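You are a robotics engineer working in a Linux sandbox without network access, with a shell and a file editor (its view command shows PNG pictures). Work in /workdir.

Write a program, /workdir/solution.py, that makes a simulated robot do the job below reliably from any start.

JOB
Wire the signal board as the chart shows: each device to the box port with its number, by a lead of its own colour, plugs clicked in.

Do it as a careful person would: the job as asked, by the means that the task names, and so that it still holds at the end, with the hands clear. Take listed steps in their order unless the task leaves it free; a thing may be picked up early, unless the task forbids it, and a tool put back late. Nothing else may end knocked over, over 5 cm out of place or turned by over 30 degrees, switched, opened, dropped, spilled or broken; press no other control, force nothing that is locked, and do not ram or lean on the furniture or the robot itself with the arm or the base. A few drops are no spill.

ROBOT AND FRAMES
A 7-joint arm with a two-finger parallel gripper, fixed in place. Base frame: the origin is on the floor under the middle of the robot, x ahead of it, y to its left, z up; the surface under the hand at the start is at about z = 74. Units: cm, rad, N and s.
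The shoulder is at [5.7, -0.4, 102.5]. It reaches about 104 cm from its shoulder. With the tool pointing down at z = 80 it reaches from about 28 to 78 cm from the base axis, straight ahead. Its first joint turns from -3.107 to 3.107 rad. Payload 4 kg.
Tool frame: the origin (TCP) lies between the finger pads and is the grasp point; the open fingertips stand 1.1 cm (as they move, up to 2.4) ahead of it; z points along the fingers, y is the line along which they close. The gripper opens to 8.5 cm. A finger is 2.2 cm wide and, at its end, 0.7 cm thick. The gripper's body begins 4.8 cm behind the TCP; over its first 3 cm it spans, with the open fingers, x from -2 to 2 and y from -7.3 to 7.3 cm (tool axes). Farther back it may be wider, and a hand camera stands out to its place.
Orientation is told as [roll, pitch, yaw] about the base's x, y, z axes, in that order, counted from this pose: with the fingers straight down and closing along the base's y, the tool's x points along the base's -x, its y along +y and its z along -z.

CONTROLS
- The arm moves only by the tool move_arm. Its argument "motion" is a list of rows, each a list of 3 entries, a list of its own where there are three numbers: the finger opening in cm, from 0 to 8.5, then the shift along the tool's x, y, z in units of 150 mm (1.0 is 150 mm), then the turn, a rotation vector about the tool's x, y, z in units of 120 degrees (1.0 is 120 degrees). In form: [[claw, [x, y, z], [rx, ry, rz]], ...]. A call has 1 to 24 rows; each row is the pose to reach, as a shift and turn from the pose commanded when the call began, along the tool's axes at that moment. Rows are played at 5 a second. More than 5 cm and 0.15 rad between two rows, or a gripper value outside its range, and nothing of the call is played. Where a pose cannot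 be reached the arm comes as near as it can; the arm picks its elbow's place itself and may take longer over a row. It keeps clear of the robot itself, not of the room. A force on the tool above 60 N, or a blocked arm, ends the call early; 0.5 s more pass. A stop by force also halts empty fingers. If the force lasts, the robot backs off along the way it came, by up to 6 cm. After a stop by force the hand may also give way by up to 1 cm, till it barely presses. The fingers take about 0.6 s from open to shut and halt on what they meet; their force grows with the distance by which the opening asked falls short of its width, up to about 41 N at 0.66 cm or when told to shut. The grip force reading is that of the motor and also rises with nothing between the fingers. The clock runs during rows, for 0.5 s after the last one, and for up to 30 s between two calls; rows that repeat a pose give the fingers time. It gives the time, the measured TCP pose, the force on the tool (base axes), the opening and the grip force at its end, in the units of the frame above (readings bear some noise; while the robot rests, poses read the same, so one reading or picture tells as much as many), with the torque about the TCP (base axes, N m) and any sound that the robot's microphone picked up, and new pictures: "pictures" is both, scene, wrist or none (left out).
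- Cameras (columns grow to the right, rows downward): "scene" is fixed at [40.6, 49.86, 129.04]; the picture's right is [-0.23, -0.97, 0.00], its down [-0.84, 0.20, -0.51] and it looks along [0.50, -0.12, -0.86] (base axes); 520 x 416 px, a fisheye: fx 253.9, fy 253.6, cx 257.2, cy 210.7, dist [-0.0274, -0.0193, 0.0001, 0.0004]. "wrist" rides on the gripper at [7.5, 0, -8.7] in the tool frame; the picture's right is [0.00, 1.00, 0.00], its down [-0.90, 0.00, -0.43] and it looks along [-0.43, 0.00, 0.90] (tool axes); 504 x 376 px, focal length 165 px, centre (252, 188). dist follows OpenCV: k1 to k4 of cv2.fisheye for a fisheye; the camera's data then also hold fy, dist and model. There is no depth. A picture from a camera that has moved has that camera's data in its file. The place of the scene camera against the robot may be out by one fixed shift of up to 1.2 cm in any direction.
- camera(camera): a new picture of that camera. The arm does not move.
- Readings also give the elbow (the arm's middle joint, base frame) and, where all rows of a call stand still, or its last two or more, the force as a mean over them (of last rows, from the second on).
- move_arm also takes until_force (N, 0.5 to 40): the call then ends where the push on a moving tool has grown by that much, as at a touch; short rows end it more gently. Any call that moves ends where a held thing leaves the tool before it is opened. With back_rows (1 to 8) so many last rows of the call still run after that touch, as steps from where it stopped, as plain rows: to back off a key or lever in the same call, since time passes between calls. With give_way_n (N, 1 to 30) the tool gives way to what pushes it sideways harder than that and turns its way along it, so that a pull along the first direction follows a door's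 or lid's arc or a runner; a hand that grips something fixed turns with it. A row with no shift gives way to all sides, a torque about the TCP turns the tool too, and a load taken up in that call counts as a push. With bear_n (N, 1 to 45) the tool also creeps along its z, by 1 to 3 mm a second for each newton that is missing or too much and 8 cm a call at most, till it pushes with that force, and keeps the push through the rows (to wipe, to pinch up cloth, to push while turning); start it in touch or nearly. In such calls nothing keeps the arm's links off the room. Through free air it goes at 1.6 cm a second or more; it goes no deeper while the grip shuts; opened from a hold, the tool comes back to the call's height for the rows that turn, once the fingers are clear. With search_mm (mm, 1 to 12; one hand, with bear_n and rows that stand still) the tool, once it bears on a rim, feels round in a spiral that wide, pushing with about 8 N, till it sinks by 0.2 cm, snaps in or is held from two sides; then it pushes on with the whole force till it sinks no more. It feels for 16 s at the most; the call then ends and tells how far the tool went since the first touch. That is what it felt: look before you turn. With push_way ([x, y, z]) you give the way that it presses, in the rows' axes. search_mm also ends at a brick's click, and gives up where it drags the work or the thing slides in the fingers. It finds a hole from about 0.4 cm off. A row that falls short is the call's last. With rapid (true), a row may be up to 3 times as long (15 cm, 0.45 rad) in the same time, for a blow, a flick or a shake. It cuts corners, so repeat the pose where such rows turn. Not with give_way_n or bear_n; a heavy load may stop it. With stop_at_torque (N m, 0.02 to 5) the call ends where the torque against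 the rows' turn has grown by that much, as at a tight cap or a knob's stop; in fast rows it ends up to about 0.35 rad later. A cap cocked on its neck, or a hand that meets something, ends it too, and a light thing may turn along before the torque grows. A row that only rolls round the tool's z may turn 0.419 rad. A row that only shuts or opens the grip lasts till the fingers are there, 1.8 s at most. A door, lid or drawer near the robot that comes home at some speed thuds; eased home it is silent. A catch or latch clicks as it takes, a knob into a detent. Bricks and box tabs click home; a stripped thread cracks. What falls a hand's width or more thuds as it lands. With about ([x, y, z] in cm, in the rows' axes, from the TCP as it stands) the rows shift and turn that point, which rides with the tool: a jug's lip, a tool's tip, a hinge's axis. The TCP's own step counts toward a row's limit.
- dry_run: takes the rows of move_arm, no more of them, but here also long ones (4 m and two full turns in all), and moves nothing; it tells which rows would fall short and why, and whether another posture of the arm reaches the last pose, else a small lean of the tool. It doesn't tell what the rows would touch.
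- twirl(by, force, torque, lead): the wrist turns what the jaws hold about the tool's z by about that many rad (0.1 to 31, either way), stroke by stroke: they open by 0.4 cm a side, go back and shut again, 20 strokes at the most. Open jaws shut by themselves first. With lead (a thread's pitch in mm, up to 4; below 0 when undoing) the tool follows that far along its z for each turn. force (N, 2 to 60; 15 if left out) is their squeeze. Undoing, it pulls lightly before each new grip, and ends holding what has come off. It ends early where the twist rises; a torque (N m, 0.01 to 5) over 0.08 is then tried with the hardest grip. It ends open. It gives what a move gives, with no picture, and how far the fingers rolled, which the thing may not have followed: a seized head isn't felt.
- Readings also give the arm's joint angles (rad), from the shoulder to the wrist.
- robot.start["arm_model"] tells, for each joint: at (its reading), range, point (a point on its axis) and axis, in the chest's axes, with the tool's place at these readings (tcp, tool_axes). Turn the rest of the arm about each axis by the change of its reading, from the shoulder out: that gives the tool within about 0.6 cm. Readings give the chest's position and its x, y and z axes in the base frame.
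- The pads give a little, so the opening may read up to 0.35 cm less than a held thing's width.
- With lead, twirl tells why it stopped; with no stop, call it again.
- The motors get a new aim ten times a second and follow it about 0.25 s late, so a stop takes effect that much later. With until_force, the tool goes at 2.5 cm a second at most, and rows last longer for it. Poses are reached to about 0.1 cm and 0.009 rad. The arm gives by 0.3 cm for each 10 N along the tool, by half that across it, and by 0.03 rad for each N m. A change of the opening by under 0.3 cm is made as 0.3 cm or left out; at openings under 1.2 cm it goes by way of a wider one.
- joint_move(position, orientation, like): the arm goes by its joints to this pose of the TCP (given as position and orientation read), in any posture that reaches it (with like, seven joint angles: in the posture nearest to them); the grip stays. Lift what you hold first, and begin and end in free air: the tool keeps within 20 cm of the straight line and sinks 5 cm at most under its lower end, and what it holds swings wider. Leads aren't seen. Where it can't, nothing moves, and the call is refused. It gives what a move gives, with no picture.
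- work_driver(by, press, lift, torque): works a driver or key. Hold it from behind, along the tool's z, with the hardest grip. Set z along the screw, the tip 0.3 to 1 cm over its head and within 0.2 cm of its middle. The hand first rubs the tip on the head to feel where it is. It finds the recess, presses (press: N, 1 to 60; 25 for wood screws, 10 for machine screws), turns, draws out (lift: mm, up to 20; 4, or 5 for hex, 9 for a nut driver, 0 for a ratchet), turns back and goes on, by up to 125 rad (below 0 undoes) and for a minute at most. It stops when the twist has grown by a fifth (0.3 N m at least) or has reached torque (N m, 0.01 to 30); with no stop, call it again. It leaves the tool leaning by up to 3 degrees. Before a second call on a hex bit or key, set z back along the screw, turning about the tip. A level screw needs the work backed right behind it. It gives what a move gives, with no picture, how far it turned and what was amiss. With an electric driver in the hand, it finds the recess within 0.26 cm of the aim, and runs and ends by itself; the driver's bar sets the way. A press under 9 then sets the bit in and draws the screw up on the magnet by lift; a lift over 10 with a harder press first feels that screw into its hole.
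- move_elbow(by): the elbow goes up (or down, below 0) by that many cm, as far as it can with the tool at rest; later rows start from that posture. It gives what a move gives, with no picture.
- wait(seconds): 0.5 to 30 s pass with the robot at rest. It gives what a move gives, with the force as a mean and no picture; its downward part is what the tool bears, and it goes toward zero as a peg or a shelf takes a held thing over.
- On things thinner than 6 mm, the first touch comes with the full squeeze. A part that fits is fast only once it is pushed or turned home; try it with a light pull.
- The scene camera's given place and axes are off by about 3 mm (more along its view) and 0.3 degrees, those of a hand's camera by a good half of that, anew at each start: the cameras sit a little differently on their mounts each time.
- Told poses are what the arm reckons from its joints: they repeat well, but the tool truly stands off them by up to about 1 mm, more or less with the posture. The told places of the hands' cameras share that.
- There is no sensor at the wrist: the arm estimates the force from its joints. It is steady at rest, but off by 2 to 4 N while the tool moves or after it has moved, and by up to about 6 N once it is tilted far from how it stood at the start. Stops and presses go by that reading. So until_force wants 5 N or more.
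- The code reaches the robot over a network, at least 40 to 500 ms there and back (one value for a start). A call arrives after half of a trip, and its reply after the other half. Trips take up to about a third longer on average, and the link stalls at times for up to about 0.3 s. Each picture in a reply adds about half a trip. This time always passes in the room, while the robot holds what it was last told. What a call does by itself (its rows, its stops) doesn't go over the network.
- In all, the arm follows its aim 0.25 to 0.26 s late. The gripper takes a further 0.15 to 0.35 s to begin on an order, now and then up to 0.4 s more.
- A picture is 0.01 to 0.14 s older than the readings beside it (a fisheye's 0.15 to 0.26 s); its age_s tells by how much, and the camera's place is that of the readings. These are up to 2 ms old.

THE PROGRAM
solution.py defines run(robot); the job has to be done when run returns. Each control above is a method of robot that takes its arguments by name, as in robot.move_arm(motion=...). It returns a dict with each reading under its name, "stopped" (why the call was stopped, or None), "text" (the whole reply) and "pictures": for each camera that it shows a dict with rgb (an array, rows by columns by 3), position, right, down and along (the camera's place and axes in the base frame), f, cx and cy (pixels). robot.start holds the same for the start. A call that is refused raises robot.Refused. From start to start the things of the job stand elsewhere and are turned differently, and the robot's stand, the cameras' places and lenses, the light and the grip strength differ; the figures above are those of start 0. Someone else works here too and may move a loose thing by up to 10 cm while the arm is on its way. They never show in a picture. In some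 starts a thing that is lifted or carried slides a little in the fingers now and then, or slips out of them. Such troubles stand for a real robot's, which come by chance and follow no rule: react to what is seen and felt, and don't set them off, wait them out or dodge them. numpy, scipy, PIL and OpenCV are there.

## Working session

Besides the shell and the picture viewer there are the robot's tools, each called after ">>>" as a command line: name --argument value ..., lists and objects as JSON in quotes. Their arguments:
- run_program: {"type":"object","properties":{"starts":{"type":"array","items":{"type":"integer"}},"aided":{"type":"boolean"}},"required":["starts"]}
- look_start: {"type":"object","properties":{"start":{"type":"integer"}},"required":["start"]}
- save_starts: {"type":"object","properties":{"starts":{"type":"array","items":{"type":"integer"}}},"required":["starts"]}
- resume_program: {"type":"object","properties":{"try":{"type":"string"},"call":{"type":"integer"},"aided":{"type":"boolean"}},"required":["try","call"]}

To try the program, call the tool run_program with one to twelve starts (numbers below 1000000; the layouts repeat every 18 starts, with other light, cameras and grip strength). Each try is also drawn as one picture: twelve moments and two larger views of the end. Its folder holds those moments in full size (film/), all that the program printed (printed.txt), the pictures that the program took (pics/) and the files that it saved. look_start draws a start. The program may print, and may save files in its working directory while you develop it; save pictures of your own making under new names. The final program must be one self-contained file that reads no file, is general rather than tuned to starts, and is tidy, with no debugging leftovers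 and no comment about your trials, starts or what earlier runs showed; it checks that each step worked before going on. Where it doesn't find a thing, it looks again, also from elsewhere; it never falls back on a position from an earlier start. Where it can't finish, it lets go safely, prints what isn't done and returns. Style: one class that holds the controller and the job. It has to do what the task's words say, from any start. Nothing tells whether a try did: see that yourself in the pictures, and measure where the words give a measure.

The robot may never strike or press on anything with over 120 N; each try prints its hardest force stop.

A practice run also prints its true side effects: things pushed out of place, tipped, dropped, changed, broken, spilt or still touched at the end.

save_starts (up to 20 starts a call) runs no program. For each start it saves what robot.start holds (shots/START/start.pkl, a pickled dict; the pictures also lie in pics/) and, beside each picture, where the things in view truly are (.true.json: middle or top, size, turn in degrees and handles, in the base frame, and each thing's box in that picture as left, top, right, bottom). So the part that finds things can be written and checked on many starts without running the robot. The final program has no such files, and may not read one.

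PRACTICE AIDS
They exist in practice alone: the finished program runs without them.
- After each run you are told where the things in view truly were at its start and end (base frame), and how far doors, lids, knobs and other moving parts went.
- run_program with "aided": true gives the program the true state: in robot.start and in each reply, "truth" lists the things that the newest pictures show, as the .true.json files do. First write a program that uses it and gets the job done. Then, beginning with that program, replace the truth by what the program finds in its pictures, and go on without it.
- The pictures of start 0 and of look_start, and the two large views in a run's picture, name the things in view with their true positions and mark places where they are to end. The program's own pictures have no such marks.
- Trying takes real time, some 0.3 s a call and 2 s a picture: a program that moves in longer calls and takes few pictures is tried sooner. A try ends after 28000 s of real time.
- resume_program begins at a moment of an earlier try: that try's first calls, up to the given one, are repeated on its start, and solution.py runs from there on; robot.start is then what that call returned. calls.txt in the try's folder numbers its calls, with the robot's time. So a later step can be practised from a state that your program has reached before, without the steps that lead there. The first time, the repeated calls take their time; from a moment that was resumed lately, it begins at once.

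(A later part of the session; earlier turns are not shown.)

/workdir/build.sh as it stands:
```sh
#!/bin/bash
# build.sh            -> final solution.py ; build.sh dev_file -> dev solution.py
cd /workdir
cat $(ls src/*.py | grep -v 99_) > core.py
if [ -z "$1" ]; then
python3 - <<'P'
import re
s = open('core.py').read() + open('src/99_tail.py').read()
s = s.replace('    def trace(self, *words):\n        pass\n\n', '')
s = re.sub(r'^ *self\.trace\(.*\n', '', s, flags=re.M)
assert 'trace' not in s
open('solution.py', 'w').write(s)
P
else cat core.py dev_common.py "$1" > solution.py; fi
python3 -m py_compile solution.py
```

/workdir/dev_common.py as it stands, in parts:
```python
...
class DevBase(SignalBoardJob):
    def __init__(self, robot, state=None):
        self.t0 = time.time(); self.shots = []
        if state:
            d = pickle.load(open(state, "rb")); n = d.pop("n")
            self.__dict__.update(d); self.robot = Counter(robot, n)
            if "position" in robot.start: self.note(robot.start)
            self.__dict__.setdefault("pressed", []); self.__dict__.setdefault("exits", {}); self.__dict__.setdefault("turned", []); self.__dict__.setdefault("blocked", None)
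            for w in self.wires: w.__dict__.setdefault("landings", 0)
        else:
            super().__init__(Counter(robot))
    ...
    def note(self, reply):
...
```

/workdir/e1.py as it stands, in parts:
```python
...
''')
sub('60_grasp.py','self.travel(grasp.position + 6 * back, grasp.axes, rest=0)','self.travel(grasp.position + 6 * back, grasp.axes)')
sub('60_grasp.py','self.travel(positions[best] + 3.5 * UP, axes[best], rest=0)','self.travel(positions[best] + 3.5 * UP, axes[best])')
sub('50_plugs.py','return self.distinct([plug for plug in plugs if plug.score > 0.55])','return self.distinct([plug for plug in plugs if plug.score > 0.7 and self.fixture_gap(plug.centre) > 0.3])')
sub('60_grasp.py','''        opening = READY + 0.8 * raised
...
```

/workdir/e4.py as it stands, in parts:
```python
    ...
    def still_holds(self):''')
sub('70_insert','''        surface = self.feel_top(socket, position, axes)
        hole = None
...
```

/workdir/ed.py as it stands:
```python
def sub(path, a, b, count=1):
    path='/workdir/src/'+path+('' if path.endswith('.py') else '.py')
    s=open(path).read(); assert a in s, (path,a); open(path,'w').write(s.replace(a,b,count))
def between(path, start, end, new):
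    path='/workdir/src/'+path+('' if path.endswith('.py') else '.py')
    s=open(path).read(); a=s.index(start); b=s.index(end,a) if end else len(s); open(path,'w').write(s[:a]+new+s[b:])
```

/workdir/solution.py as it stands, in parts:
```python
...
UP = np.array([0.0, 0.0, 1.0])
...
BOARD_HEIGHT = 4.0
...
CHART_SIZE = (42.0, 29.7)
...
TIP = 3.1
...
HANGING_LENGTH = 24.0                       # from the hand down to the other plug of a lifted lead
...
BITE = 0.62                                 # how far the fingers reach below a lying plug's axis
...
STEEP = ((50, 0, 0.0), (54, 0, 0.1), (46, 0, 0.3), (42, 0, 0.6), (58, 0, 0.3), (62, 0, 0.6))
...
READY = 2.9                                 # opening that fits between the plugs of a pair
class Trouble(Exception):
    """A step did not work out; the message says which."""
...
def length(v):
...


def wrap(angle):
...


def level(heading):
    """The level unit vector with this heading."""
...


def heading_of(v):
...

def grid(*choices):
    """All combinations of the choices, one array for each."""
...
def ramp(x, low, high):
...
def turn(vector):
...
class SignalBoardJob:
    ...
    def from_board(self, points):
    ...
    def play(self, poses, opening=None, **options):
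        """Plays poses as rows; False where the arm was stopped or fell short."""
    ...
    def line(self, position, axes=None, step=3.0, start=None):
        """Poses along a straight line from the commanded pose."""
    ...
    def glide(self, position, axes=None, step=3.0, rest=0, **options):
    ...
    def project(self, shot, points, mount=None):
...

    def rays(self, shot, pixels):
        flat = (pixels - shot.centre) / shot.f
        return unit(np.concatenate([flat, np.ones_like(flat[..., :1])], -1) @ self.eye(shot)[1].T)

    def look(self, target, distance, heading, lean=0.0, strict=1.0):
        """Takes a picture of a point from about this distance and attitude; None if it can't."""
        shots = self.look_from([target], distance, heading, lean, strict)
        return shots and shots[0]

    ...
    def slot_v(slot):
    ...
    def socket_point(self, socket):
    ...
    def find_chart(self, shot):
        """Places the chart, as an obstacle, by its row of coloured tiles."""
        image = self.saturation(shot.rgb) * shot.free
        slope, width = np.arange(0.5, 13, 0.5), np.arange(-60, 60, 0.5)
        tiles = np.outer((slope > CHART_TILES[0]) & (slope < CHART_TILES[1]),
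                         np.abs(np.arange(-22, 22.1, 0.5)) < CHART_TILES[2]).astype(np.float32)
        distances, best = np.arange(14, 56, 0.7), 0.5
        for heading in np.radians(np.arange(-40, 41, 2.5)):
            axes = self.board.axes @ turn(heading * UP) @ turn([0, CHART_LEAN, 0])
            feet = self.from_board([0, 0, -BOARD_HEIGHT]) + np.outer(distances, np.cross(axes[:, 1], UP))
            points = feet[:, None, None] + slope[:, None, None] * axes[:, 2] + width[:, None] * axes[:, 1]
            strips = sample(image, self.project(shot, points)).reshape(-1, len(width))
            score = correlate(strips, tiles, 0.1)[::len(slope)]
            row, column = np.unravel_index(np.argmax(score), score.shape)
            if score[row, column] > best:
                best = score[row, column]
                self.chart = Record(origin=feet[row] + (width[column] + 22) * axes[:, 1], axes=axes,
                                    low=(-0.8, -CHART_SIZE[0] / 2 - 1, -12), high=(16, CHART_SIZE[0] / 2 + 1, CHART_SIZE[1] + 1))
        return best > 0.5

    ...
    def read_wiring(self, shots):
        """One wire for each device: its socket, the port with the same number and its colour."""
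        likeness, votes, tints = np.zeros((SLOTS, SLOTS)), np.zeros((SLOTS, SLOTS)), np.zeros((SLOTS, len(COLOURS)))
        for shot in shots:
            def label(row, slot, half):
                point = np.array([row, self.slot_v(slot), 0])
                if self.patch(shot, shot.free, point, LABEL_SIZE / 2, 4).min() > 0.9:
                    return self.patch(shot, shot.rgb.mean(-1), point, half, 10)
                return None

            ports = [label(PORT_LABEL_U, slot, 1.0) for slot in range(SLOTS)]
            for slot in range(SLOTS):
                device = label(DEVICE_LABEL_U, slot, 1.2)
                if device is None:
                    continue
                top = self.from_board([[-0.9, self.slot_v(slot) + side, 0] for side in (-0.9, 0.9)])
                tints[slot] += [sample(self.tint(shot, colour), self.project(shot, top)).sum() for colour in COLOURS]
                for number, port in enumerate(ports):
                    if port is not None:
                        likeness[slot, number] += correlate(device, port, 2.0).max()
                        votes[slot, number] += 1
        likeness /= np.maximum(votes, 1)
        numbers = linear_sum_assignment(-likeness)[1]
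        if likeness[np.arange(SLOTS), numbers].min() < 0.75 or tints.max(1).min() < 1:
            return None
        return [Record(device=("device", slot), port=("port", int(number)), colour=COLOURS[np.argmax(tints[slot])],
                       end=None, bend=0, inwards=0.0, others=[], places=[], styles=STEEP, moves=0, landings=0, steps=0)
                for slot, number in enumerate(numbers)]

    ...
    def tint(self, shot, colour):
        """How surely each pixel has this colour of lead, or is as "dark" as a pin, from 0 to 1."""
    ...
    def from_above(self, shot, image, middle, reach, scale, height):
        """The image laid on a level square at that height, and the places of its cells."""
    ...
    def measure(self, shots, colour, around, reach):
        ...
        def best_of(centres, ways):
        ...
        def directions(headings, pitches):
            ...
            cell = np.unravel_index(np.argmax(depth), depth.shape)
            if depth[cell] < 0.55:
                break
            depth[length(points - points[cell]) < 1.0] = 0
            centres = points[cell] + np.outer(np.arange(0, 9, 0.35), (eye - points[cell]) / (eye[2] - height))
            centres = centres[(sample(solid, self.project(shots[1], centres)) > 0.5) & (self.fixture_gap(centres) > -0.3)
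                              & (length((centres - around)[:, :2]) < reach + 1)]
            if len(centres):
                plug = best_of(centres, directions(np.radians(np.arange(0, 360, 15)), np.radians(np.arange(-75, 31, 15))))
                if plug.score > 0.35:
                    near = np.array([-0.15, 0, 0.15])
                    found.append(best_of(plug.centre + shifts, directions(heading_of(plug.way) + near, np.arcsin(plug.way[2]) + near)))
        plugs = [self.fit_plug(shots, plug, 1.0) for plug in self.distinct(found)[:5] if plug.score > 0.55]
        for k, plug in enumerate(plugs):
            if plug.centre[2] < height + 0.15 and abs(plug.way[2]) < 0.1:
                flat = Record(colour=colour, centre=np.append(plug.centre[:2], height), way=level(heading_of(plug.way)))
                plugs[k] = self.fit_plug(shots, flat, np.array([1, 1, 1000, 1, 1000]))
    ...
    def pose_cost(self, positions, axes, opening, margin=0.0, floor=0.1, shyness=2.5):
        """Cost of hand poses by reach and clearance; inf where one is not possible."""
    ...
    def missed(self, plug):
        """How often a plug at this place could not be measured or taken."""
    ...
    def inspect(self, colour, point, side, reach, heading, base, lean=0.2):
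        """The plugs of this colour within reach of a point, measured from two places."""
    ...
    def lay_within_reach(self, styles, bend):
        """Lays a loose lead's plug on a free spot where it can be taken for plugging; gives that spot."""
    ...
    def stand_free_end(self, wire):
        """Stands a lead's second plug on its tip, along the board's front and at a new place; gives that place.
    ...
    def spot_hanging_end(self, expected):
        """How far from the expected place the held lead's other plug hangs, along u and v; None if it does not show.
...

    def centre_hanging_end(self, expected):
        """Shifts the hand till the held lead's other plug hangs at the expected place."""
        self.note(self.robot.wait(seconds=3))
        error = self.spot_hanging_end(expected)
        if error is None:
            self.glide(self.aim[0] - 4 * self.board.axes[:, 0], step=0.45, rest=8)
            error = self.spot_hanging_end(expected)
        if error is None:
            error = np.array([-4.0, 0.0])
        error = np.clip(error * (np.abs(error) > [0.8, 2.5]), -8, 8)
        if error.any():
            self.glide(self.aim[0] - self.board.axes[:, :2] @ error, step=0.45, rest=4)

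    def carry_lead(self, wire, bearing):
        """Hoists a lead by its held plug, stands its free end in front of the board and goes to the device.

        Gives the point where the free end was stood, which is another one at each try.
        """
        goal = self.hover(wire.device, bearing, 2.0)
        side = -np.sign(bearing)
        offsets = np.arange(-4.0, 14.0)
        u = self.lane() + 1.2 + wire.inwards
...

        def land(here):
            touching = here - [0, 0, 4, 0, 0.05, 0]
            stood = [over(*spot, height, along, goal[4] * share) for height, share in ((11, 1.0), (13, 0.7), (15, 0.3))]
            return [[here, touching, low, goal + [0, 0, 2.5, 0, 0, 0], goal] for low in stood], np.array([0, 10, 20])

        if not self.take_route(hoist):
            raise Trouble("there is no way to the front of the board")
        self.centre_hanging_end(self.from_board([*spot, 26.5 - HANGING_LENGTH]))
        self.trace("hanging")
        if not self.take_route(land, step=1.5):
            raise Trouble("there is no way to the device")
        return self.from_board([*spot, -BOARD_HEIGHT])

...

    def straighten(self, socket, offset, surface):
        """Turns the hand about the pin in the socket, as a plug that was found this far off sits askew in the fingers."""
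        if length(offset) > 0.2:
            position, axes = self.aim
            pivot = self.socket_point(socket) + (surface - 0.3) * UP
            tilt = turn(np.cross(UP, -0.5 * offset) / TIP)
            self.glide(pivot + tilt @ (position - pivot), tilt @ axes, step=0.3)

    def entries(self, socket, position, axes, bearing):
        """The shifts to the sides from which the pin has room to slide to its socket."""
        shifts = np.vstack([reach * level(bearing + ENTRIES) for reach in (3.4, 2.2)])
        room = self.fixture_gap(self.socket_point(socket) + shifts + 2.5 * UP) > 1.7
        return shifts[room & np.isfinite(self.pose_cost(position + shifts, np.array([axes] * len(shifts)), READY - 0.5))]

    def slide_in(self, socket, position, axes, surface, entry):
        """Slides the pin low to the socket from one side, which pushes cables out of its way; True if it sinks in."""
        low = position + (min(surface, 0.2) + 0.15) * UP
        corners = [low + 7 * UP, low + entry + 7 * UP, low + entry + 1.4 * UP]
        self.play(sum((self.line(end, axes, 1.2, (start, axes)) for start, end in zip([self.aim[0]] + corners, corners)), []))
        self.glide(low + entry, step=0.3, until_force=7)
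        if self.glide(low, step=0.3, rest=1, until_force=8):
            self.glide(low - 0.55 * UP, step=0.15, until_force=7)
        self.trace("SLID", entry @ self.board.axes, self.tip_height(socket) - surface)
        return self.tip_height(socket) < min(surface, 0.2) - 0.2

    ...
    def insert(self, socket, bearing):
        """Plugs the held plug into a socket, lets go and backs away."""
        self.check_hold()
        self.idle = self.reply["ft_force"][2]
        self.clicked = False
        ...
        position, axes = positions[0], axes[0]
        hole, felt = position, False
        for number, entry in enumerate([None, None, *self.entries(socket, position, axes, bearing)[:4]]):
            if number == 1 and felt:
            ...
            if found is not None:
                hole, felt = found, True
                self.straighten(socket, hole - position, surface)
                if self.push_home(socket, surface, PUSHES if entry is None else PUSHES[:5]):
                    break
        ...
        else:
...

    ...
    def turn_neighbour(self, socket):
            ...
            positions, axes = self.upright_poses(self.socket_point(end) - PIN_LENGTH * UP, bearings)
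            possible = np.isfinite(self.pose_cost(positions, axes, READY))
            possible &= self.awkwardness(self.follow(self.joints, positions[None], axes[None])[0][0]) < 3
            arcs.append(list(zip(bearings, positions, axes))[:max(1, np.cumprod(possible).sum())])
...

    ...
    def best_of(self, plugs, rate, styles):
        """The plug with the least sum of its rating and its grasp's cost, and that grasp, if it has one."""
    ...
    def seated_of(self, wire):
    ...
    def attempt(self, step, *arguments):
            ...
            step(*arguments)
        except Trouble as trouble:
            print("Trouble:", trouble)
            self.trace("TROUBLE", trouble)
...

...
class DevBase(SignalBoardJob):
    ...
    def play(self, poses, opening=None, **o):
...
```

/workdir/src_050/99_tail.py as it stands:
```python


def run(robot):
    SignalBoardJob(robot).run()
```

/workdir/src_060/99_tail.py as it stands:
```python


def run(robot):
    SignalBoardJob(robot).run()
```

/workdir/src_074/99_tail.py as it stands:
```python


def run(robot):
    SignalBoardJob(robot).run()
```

View /workdir/v/s.png

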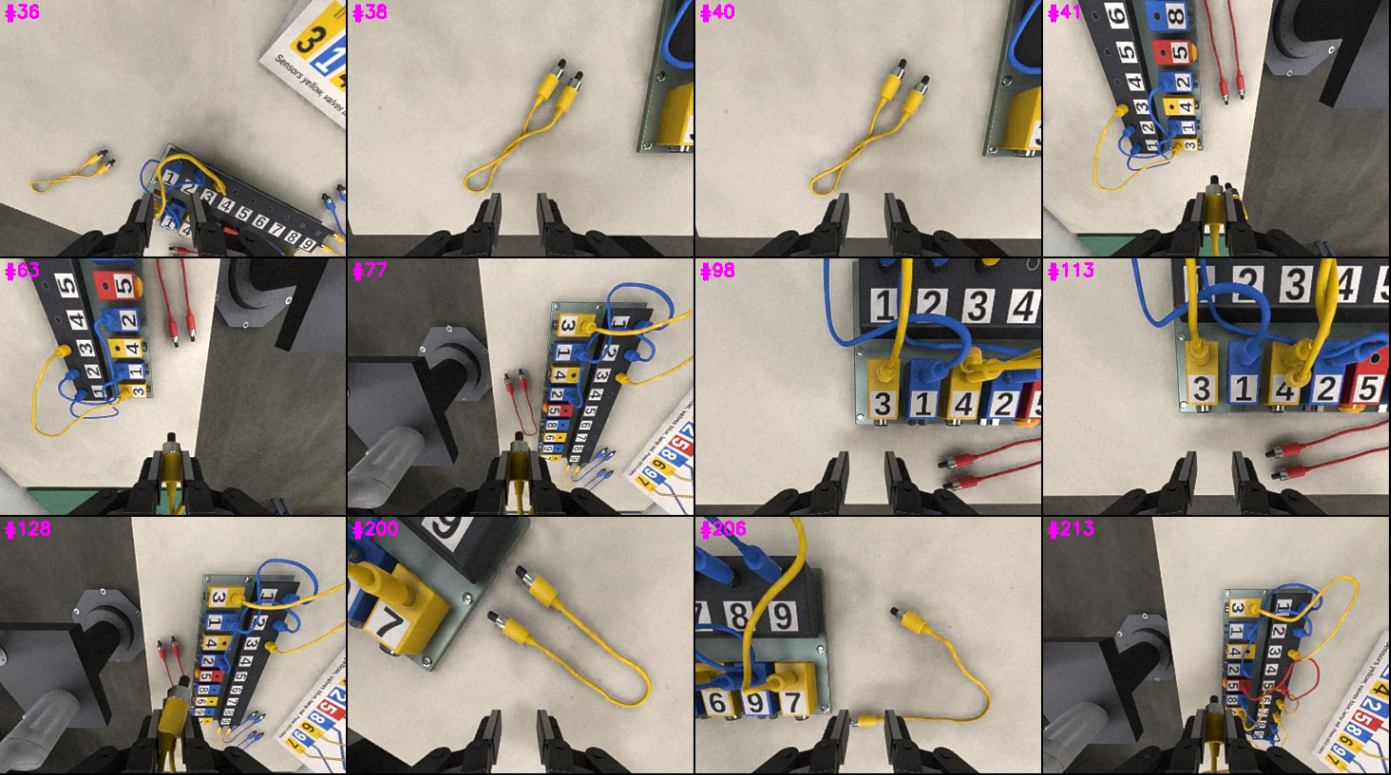

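```bash
cd /workdir; cat > /tmp/e3.py <<'E'
import sys; sys.path.insert(0,'/workdir')
from ed import *
between('70_insert','    def centre_hanging_end','    def carry_lead','''    def centre_hanging_end(self, expected):
        """Shifts the hand till the held lead's other plug hangs at the expected place; False if it does not show."""
        self.note(self.robot.wait(seconds=3))
        error = self.spot_hanging_end(expected)
        if error is None:
            self.glide(self.aim[0] - 4 * self.board.axes[:, 0], step=0.45, rest=8)
            error = self.spot_hanging_end(expected)
        shift = np.array([4.0, 0.0]) if error is None else -np.clip(error * (np.abs(error) > [0.8, 2.5]), -8, 8)
        if shift.any():
            self.glide(self.aim[0] + self.board.axes[:, :2] @ shift, step=0.45, rest=4)
        return error is not None

''')
sub('70_insert','''        self.centre_hanging_end(self.from_board([*spot, 26.5 - HANGING_LENGTH]))
''','''        if not self.centre_hanging_end(self.from_board([*spot, 26.5 - HANGING_LENGTH])) and wire.snarls < 2:
            wire.snarls += 1
            raise Trouble("the lead's other plug does not hang free")
''')
sub('40_board','''inwards=0.0, others=[], places=[], styles=STEEP, moves=0, landings=0, steps=0)''','''inwards=0.0, others=[], places=[], styles=STEEP,
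                       moves=0, landings=0, snarls=0, steps=0)''')
between('70_insert','    def straighten','    def entries','''    def straighten(self, socket, offset, surface, share):
        """Turns the hand about the pin in the socket, as this share of the offset at which it was found may be a tilt."""
        if length(offset) > 0.2:
            position, axes = self.aim
            pivot = self.socket_point(socket) + (surface - 0.3) * UP
            tilt = turn(np.cross(UP, -share * offset / max(length(offset) / 0.6, 1)) / TIP)
            self.glide(pivot + tilt @ (position - pivot), tilt @ axes, step=0.3)

''')
sub('70_insert','hole, felt = position, False','hole, felt = position, 0')
sub('70_insert','''                hole, felt = found, True
                self.straighten(socket, hole - position, surface)
''','''                hole, felt = found, felt + 1
                self.straighten(socket, hole - position, surface, (1.5, 0.5, 1.0, 0.5)[felt % 4])
''')
sub('70_insert','''            possible = np.isfinite(self.pose_cost(positions, axes, READY))
''','''            possible = np.isfinite(sum(self.pose_cost(positions - back * axes[:, :, 2], axes, READY) for back in (0, 6)))
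''')
sub('80_job','''        except Trouble as trouble:
            print("Trouble:", trouble)''','''        except (Trouble, ValueError) as trouble:
            print("Trouble:", trouble)''')
s=open('/workdir/dev_common.py').read()
s=s.replace('w.__dict__.setdefault("landings", 0)','w.__dict__.setdefault("landings", 0); w.__dict__.setdefault("snarls", 0)')
open('/workdir/dev_common.py','w').write(s)
E
python3 /tmp/e3.py; ./build.sh; awk 'length>125 {print FILENAME": "FNR": "length}' solution.py; wc solution.py; python3 -m pyflakes solution.py 2>&1 | head; python3 zs.py 050;  python3 zs.py 060
```

```text
solution.py: 372: 130
solution.py: 753: 129
solution.py: 949: 128
solution.py: 966: 135
solution.py: 1055: 128
solution.py: 1282: 126
solution.py: 1327: 127
solution.py: 1328: 126
solution.py: 1364: 126
solution.py: 1510: 126
solution.py: 1726: 126
solution.py: 1826: 133
  2002  12998 110157 solution.py
python3.13: No module named pyflakes
050_start29 
050_start30 p6 79.70(#-->#79 t1141) d8 79.70(#77->#79 t1141)
050_start31 
050_start32 
050_start34 
050_start35 
050_start36 d3 79.70(#36->#37 t577) d3 79.60(#57->#58 t742)
050_start37 
050_start38 
050_start40 
050_start43 p8 79.70(#-->#26 t267) d4 79.70(#-->#92 t1176) p0 79.70(#157->#158 t1921) d4 79.80(#181->#182 t2011) p3 79.70(#240->#245 t2836) d4 79.60(#199->#245 t2836) d4 79.70(#277->#283 t3226) d3 79.70(#286->#293 t3280) d3 79.90(#293->#296 t3310) p0 79.60(#309->#318 t3561)
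050_start51 d2 79.70(#78->#79 t861) d2 79.60(#86->#88 t940)
060_start39 
060_start41 
060_start42 
060_start44 d3 79.90(#27->#28 t995) p1 79.70(#31->#32 t1130) p1 79.60(#34->#35 t1177) d1 79.80(#40->#41 t1289) d3 79.60(#31->#42 t1372) p1 79.70(#40->#52 t1465)
060_start45 
060_start46 
060_start47 
060_start53 
060_start56 d2 79.70(#-->#36 t584)
060_start58 
060_start61 
060_start69 
```

```bash
cd /workdir; ls runs/074_start95/film runs/074_start95/pics | grep -v "_wrist\." | head -30; awk 'length>122 {print FNR": "$0}' solution.py; cat > unused.py <<'E'
import ast,re,sys
src=open('solution.py').read(); t=ast.parse(src)
for f in ast.walk(t):
    if isinstance(f,ast.FunctionDef):
        st={n.id for n in ast.walk(f) if isinstance(n,ast.Name) and isinstance(n.ctx,ast.Store)}|{a.arg for a in f.args.args}
        ld={n.id for n in ast.walk(f) if isinstance(n,ast.Name) and isinstance(n.ctx,ast.Load)}
        u=st-ld-{'_','self'}
        if u: print('unused in',f.name,u)
        if len(re.findall(r'\b%s\b'%f.name,src))<2: print('never called',f.name)
for n in t.body:
    if isinstance(n,ast.Assign):
        for x in n.targets:
            if len(re.findall(r'\b%s\b'%x.id,src))<2: print('const',x.id)
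attrs={n.attr for n in ast.walk(t) if isinstance(n,ast.Attribute) and isinstance(n.ctx,ast.Store)}|{k.arg for n in ast.walk(t) if isinstance(n,ast.Call) and getattr(n.func,'id','')=='Record' for k in n.keywords}
print('attrs never read',attrs-{n.attr for n in ast.walk(t) if isinstance(n,ast.Attribute) and isinstance(n.ctx,ast.Load)})
E
python3 unused.py; sed -n 1,95p src/40_board.py
```

```text
runs/074_start95/film:
00_0s.png
01_58s.png
02_99s.png
03_158s.png
04_254s.png
05_391s.png
06_546s.png
07_761s.png
08_944s.png
09_1167s.png
10_1368s.png
11_1624s.png

runs/074_start95/pics:
000_scene.json
000_scene.png
372:         """Balls, in the board's frame, along the courses that plugged leads take: upright or fallen towards the finished side."""
753:                                     low=(-0.8, -CHART_SIZE[0] / 2 - 1, -12), high=(16, CHART_SIZE[0] / 2 + 1, CHART_SIZE[1] + 1))
830:         beside = mean(colour, [(s, k, 0) for s in (-0.8, 0, 0.8) for k in (-1.2, 1.2)] + [(-2.2, -0.9, 0), (-2.2, 0.9, 0)])
949:         view, points = self.from_above(shots[0], self.tint(shots[0], colour) * shots[0].free, around, int(reach) + 4, 5, height)
966:                     found.append(best_of(plug.centre + shifts, directions(heading_of(plug.way) + near, np.arcsin(plug.way[2]) + near)))
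1041:             skews, rolls, bites = ([0, -10, 10], range(-180, 180, 15), [BITE, 0.9]) if raised else ([0, -8, 8], [0], [BITE])
1055:                          + self.crowding(plug, positions, axes, opening + 2.0 * np.abs(skews), by_pin) for opening in openings])
1077:         """A grasp fit for plugging, unless a rough one, by the barrel or the pin, is much better or has yet to be tried."""
1282:         u, v, heading = grid(np.arange(self.edge + 6, 24, 3.0), np.arange(-48, 49, 3.0), np.radians(np.arange(-100, 101, 20)))
1327:         cost += np.abs(np.abs(bearings) - np.pi / 2) + (4.0 * ~finished_side if socket[0] == "device" else 1.2 * finished_side)
1328:         cost += sum(3 * ramp(np.abs(wrap(bearings - bearing)), 0.6, 0.2) for at, bearing in self.bad_bearings if at == socket)
1364:         pixels = self.project(shot, centres[:, None, None] + np.multiply.outer([0.45, 1.7], level(np.arange(18) * np.pi / 9)))
1395:         spots = np.column_stack([0 * offsets + u, self.slot_v(wire.device[1]) + side * offsets, 0 * offsets - BOARD_HEIGHT])
1510:         self.play(sum((self.line(end, axes, 1.2, (start, axes)) for start, end in zip([self.aim[0]] + corners, corners)), []))
1609:         """Pinches a plug in its socket, in a grasp fit for plugging or that much higher; gives the bearing of the hand."""
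1726:             plugs = self.inspect(wire.colour, point, self.board.axes[:, 1], 8.0, heading_of(self.board.axes[:, 0]), 5.0, lean)
1826:         if grasp is None or self.missed(plug) >= 2 or (wire.moves < 3 and grasp.cost > 10) or (wire.moves == 0 and plug.score < 0.8):
1903:                     wire.end = self.stand_free_end(wire) if self.seated_of(wire) else self.lay_within_reach(STEEP, wire.bend)
1912:         """Whether a picture from nearly above shows the socket's colourless hole, and not just yellow blurred with blue."""
never called __init__
never called rays
attrs never read set()
    # ----------------------------------------------------------------- board

    @staticmethod
    def slot_v(slot):
        return PITCH * ((SLOTS - 1) / 2 - slot)

    def socket_local(self, socket):
        row, slot = socket
        return np.array([PORT_U if row == "port" else 0.0, self.slot_v(slot), 0.0])

    def socket_point(self, socket):
        return self.from_board(self.socket_local(socket))

    def saturation(self, rgb):
        rgb = rgb / self.white
        return (rgb.max(-1) - rgb.min(-1)) / (rgb.max(-1) + 10)

    def read_white(self, shot):
        """Takes the tint of the bright table as the neutral colour."""
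        pixels = shot.rgb[shot.free > 0]
        tint = np.median(pixels[pixels.mean(1) >= np.percentile(pixels.mean(1), 70)], axis=0)
        self.white = tint / tint.mean()

    def spot_board(self, shot):
        """Rough board pose from one picture, by matching its pattern from above; None if unseen."""
        scale = 3.0
        u, v = np.meshgrid(np.arange(-6, 12, 1 / scale), np.arange(-21, 21, 1 / scale), indexing="ij")
        across = np.abs((v + PITCH / 2) % PITCH - PITCH / 2)
        in_row = np.abs(v) < PITCH * SLOTS / 2
        device = in_row & (across < DEVICE_SPAN[2]) & (u > DEVICE_SPAN[0]) & (u < DEVICE_SPAN[1])
        label = in_row & (across < LABEL_SIZE / 2) & (
            np.minimum(np.abs(u - PORT_LABEL_U), np.abs(u - DEVICE_LABEL_U)) < LABEL_SIZE / 2)
        box = in_row & (u > BOX_SPAN[0]) & (u < BOX_SPAN[1])
        grey = np.where(label, 0.7, np.where(box, 0.15, np.where(device, 0.5, np.where(in_row, 0.45, 0.8))))
        patterns = [cv2.GaussianBlur(p.astype(np.float32), (0, 0), 1) for p in (grey, device & ~label)]
        a, b = np.meshgrid(np.arange(-38, 38, 1 / scale), np.arange(-55, 55, 1 / scale), indexing="ij")
        images = (shot.rgb.mean(-1) * shot.free / 255, self.saturation(shot.rgb) * shot.free)
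        best = (0.9, None)
        for height in self.table + BOARD_HEIGHT + np.array([0.0, -2.0, 2.0]):
            for heading in np.radians(np.arange(-30, 31, 2)):
                axes = turn(heading * UP)
                points = np.array([60.0, 0, height]) + np.stack([a, b, 0 * a], -1) @ axes.T
                pixels = self.project(shot, points)
                score = sum(correlate(sample(image, pixels), pattern, 0.04) for image, pattern in zip(images, patterns))
                peak = np.unravel_index(np.argmax(score), score.shape)
                if score[peak] > best[0]:
                    best = (score[peak], Record(origin=points[peak] + axes @ [6, 21, 0], axes=axes))
        return best[1]

    def patch(self, shot, image, centre, half, scale):
        """The image as seen from above on a square of the board's top, far side up."""
        steps = np.arange(half * scale, -half * scale - 1, -1) / scale
        u, v = np.meshgrid(steps, steps, indexing="ij")
        return sample(image, self.project(shot, self.from_board(centre + np.stack([u, v, 0 * u], -1))))

    def sight_marks(self, shot, search):
        """Pairs of a board point and its pixel, for the labels and holes that show clearly."""
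        scale, pairs = 20, []
        pale = 1 - self.saturation(shot.rgb)
        bright = shot.rgb.mean(-1) / np.percentile(shot.rgb, 95)
        steps = np.arange(-34, 35) / scale
        u, v = np.meshgrid(steps, steps)
        inset, radius = LABEL_SIZE / 2 - np.maximum(np.abs(u), np.abs(v)), np.hypot(u, v)[16:-16, 16:-16]
        square, disc = (edge * np.exp(-(edge / 0.16) ** 2) for edge in (inset, 0.5 - radius))
        ring = (1 - ((radius - 0.47) / 0.15) ** 2) * np.exp(-0.5 * ((radius - 0.47) / 0.15) ** 2)
        for row, image, pattern, floor in ((PORT_LABEL_U, bright, square, 0.1), (DEVICE_LABEL_U, pale, square, 0.1),
                                           (0.0, pale, disc, 0.1), (PORT_U, bright, ring, 0.02)):
            for slot in range(SLOTS):
                point, half = np.array([row, self.slot_v(slot), 0]), len(pattern) // 2 / scale + search
                if self.patch(shot, shot.free, point, half, 2).min() < 0.9:
                    continue
                score = correlate(self.patch(shot, image, point, half, scale), pattern, floor)
                offset, height = peak(score)
                if offset is not None and height > 0.1:
                    seen = point + np.append(len(score) // 2 - offset, 0) / scale
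                    pairs.append((point, self.project(shot, self.from_board(seen))))
        return pairs

    def feel_height(self):
        """The height of the box's top, by a light touch of the shut fingers; None if there is none."""
        spot = self.from_board([PORT_U - 1.2, self.slot_v(3.5), 0]) + FINGER_END * UP
        axes = attitude([heading_of(spot), 0.0, 0.0])
        self.opening = 1.3
        felt = None
        if self.travel(spot + 2.0 * UP, axes, rest=2):
            self.glide(spot + 0.8 * UP, rest=1)
            if not self.glide(spot - 1.2 * UP, step=0.15, until_force=6):
                felt = self.position[2] - FINGER_END
            self.glide(spot + 5 * UP, opening=READY)
        return felt

    def calibrate(self, shots, height):
        """Fits the board's pose and the camera's mount to the marks in these pictures and the felt height."""
        mount, board, change = self.mount, self.board, np.zeros(10)
```

```bash
cd /workdir; cat > /tmp/e4.py <<'E'
import sys; sys.path.insert(0,'/workdir')
from ed import *
between('30_pictures','    def rays(','    def look(','')
sub('10_kin','"""Balls, in the board\'s frame, along the courses that plugged leads take: upright or fallen towards the finished side."""','"""Balls, in the board\'s frame, along the plugged leads, upright or fallen towards the finished side."""')
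sub('40_board','''axes=axes,
                                    low=(-0.8, -CHART_SIZE[0] / 2 - 1, -12), high=(16, CHART_SIZE[0] / 2 + 1, CHART_SIZE[1] + 1))''','''axes=axes,
                                    low=(-0.8, -CHART_SIZE[0] / 2 - 1, -12),
                                    high=(16, CHART_SIZE[0] / 2 + 1, CHART_SIZE[1] + 1))''')
sub('40_board','''                peak = np.unravel_index(np.argmax(score), score.shape)
                if score[peak] > best[0]:
                    best = (score[peak], Record(origin=points[peak] + axes @ [6, 21, 0], axes=axes))''','''                cell = np.unravel_index(np.argmax(score), score.shape)
                if score[cell] > best[0]:
                    best = (score[cell], Record(origin=points[cell] + axes @ [6, 21, 0], axes=axes))''')
sub('50_plugs','''for k in (-1.2, 1.2)] + [(-2.2, -0.9, 0), (-2.2, 0.9, 0)])''','''for k in (-1.2, 1.2)]
                      + [(-2.2, -0.9, 0), (-2.2, 0.9, 0)])''')
sub('50_plugs','''        view, points = self.from_above(shots[0], self.tint(shots[0], colour) * shots[0].free, around, int(reach) + 4, 5, height)
''','''        coloured = self.tint(shots[0], colour) * shots[0].free
        view, points = self.from_above(shots[0], coloured, around, int(reach) + 4, 5, height)
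''')
sub('50_plugs','''                    found.append(best_of(plug.centre + shifts, directions(heading_of(plug.way) + near, np.arcsin(plug.way[2]) + near)))''','''                    ways = directions(heading_of(plug.way) + near, np.arcsin(plug.way[2]) + near)
                    found.append(best_of(plug.centre + shifts, ways))''')
sub('50_plugs','''                plug = best_of(centres, directions(np.radians(np.arange(0, 360, 15)), np.radians(np.arange(-75, 31, 15))))''','''                plug = best_of(centres, directions(np.radians(range(0, 360, 15)), np.radians(range(-75, 31, 15))))''')
sub('60_grasp','''            skews, rolls, bites = ([0, -10, 10], range(-180, 180, 15), [BITE, 0.9]) if raised else ([0, -8, 8], [0], [BITE])
''','''            skews, rolls, bites = [0, -8, 8], [0], [BITE]
            if raised:
                skews, rolls, bites = [0, -10, 10], range(-180, 180, 15), [BITE, 0.9]
''')
sub('60_grasp','''opening + 2.0 * np.abs(skews), by_pin) for opening in openings])''','''opening + 2.0 * np.abs(skews), by_pin)
                         for opening in openings])''')
sub('60_grasp','"""A grasp fit for plugging, unless a rough one, by the barrel or the pin, is much better or has yet to be tried."""','"""A grasp fit for plugging, unless a rough one, by the barrel or the pin, is much better or is due a try."""')
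sub('60_grasp','''grid(np.arange(self.edge + 6, 24, 3.0), np.arange(-48, 49, 3.0), np.radians(np.arange(-100, 101, 20)))''','''grid(np.arange(self.edge + 6, 24, 3.0), range(-48, 49, 3), np.radians(range(-100, 101, 20)))''')
sub('70_insert','''        cost += np.abs(np.abs(bearings) - np.pi / 2) + (4.0 * ~finished_side if socket[0] == "device" else 1.2 * finished_side)
        cost += sum(3 * ramp(np.abs(wrap(bearings - bearing)), 0.6, 0.2) for at, bearing in self.bad_bearings if at == socket)
''','''        cost += np.abs(np.abs(bearings) - np.pi / 2)
        cost += 4.0 * ~finished_side if socket[0] == "device" else 1.2 * finished_side
        cost += sum(3 * ramp(np.abs(wrap(bearings - bad)), 0.6, 0.2) for at, bad in self.bad_bearings if at == socket)
''')
sub('70_insert','''        pixels = self.project(shot, centres[:, None, None] + np.multiply.outer([0.45, 1.7], level(np.arange(18) * np.pi / 9)))
''','''        rings = np.multiply.outer([0.45, 1.7], level(np.arange(18) * np.pi / 9))
        pixels = self.project(shot, centres[:, None, None] + rings)
''')
sub('70_insert','''        spots = np.column_stack([0 * offsets + u, self.slot_v(wire.device[1]) + side * offsets, 0 * offsets - BOARD_HEIGHT])
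''','''        spots = np.column_stack(grid([u], self.slot_v(wire.device[1]) + side * offsets, [-BOARD_HEIGHT]))
''')
sub('70_insert','''        corners = [low + 7 * UP, low + entry + 7 * UP, low + entry + 1.4 * UP]
        self.play(sum((self.line(end, axes, 1.2, (start, axes)) for start, end in zip([self.aim[0]] + corners, corners)), []))
''','''        corners = [self.aim[0], low + 7 * UP, low + entry + 7 * UP, low + entry + 1.4 * UP]
        self.play([pose for a, b in zip(corners, corners[1:]) for pose in self.line(b, axes, 1.2, (a, axes))])
''')
sub('70_insert','"""Pinches a plug in its socket, in a grasp fit for plugging or that much higher; gives the bearing of the hand."""','"""Pinches a plug in its socket, as for plugging or that much higher; gives the bearing of the hand."""')
sub('80_job','''            plugs = self.inspect(wire.colour, point, self.board.axes[:, 1], 8.0, heading_of(self.board.axes[:, 0]), 5.0, lean)
''','''            ahead, left, _ = self.board.axes.T
            plugs = self.inspect(wire.colour, point, left, 8.0, heading_of(ahead), 5.0, lean)
''')
sub('80_job','''        if grasp is None or self.missed(plug) >= 2 or (wire.moves < 3 and grasp.cost > 10) or (wire.moves == 0 and plug.score < 0.8):
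''','''        if (grasp is None or self.missed(plug) >= 2 or (wire.moves < 3 and grasp.cost > 10)
                or (wire.moves == 0 and plug.score < 0.8)):
''')
sub('80_job','''                    wire.end = self.stand_free_end(wire) if self.seated_of(wire) else self.lay_within_reach(STEEP, wire.bend)
''','''                    if self.seated_of(wire):
                        wire.end = self.stand_free_end(wire)
                    else:
                        wire.end = self.lay_within_reach(STEEP, wire.bend)
''')
sub('80_job','"""Whether a picture from nearly above shows the socket\'s colourless hole, and not just yellow blurred with blue."""','"""Whether a picture from nearly above shows the socket\'s colourless hole, and not yellow blurred with blue."""')
E
python3 /tmp/e4.py; ./build.sh; awk 'length>120 {print FNR": "$0}' solution.py; python3 unused.py
```

```text
581:         return Record(rgb=rgb, free=free.astype(np.float32), f=picture["f"], tcp=self.position, tool=self.axes, tints={},
805:                           "red": np.minimum(red - blue, 1.3 * (red - green) - 0.6 * np.maximum(green - blue, 0))}[colour]
959:             centres = centres[(sample(solid, self.project(shots[1], centres)) > 0.5) & (self.fixture_gap(centres) > -0.3)
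977:         inside = (np.abs(pixels - shot.centre) < shot.centre - 12).all(-1) & (sample(shot.free, pixels - [0, -10]) > 0.9)
1050:         style, places, skews, rolls, bites = grid(range(len(styles)), places, np.radians(skews), np.radians(rolls), bites)
1069:                       opening=openings[narrow] + 2.0 * abs(skews[best]), width=2 * (PIN[0][1] if by_pin else PLUG_RADIUS))
1318:         """Tool poses that hold the plug pin down with its tip at the point, the hand standing off along the bearings."""
1452:                 up = np.array([*here[:2], base[2] + 10, here[3], (here[4] + goal[4] + raising * slant) / 2, here[5] / 2])
1480:             surface = min(surface, self.peck(socket, position + 1.15 * self.board.axes[:, 0], axes, surface + 0.4, force))
1498:         """Turns the hand about the pin in the socket, as this share of the offset at which it was found may be a tilt."""
1509:         return shifts[room & np.isfinite(self.pose_cost(position + shifts, np.array([axes] * len(shifts)), READY - 0.5))]
1661:             possible = np.isfinite(sum(self.pose_cost(positions - back * axes[:, :, 2], axes, READY) for back in (0, 6)))
1715:         for u, v in ((-4, -28), (18, -30), (18, 30), (-4, 30), (-12, 0), (30, 36), (30, -36), (4, 48), (4, -48), (17, 0)):
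1743:         places = [(np.clip(u + a, self.lane(), 18), v + b, 1 - BOARD_HEIGHT) for a in (0, -11, 11) for b in (0, -11, 11)]
1756:         free_ends = [other.end for other in self.wires if other.colour == wire.colour and len(self.seated_of(other)) == 1]
1770:                                       lambda p: np.inf if self.is_known(p, wire.others) else length(p.centre - point) / 2)
1814:             return length(plug.centre - wire.end) / 4 + 3 * lying + 2 * ramp(plug.way @ unit(base - plug.centre), 0, 0.7)
never called __init__
attrs never read set()
```

```bash
cd /workdir; ls; wc -l src/* solution.py; awk 'length>120{print FILENAME": "FNR": "length}' solution.py; cat build.sh
```

```text
__pycache__
bn.py
build.sh
core.py
d_a.py
d_b.py
d_c.py
d_g.py
d_j.py
d_j2.py
d_l.py
d_p.py
d_q.py
d_r.py
d_s.py
d_survey.py
d_t.py
d_u.py
d_v.py
d_w.py
d_x.py
d_z.py
dev_common.py
e1.py
e2.py
e3.py
e4.py
ed.py
fails.py
fall.py
geo.py
hv.py
lg.sh
lib.py
ls_land.py
mk.sh
mkj.py
mkq.sh
mkr.py
mkw.sh
off.py
pics
runs
sc.py
sheet.py
shots
shots.py
sm.py
sock.py
solution.py
src
src_036
src_038b
src_044
src_050
src_060
src_074
start0
t_cal.py
t_chk.py
t_chk2.py
t_chk3.py
t_e.py
t_g.py
t_h.py
t_h2.py
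t_h3.py
t_ins.py
t_ins2.py
t_land.py
t_m.py
t_pic.py
t_plug.py
t_reach.py
t_set.py
t_smoke.py
t_sock.py
t_surv.py
unused.py
v
view.py
zs.py
   202 src/00_head.py
   182 src/10_kin.py
   180 src/20_motion.py
    55 src/30_pictures.py
   172 src/40_board.py
   203 src/50_plugs.py
   329 src/60_grasp.py
   366 src/70_insert.py
   347 src/80_job.py
     4 src/99_tail.py
  2012 solution.py
  4052 total
solution.py: 581: 121
solution.py: 805: 121
solution.py: 959: 121
solution.py: 977: 121
solution.py: 1050: 122
solution.py: 1069: 122
solution.py: 1318: 121
solution.py: 1452: 121
solution.py: 1480: 122
solution.py: 1498: 122
solution.py: 1509: 121
solution.py: 1661: 121
solution.py: 1715: 122
solution.py: 1743: 121
solution.py: 1756: 122
solution.py: 1770: 122
solution.py: 1814: 121
#!/bin/bash
# build.sh            -> final solution.py ; build.sh dev_file -> dev solution.py
cd /workdir
cat $(ls src/*.py | grep -v 99_) > core.py
if [ -z "$1" ]; then
python3 - <<'P'
import re
s = open('core.py').read() + open('src/99_tail.py').read()
s = s.replace('    def trace(self, *words):\n        pass\n\n', '')
s = re.sub(r'^ *self\.trace\(.*\n', '', s, flags=re.M)
assert 'trace' not in s
open('solution.py', 'w').write(s)
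P
else cat core.py dev_common.py "$1" > solution.py; fi
python3 -m py_compile solution.py
```

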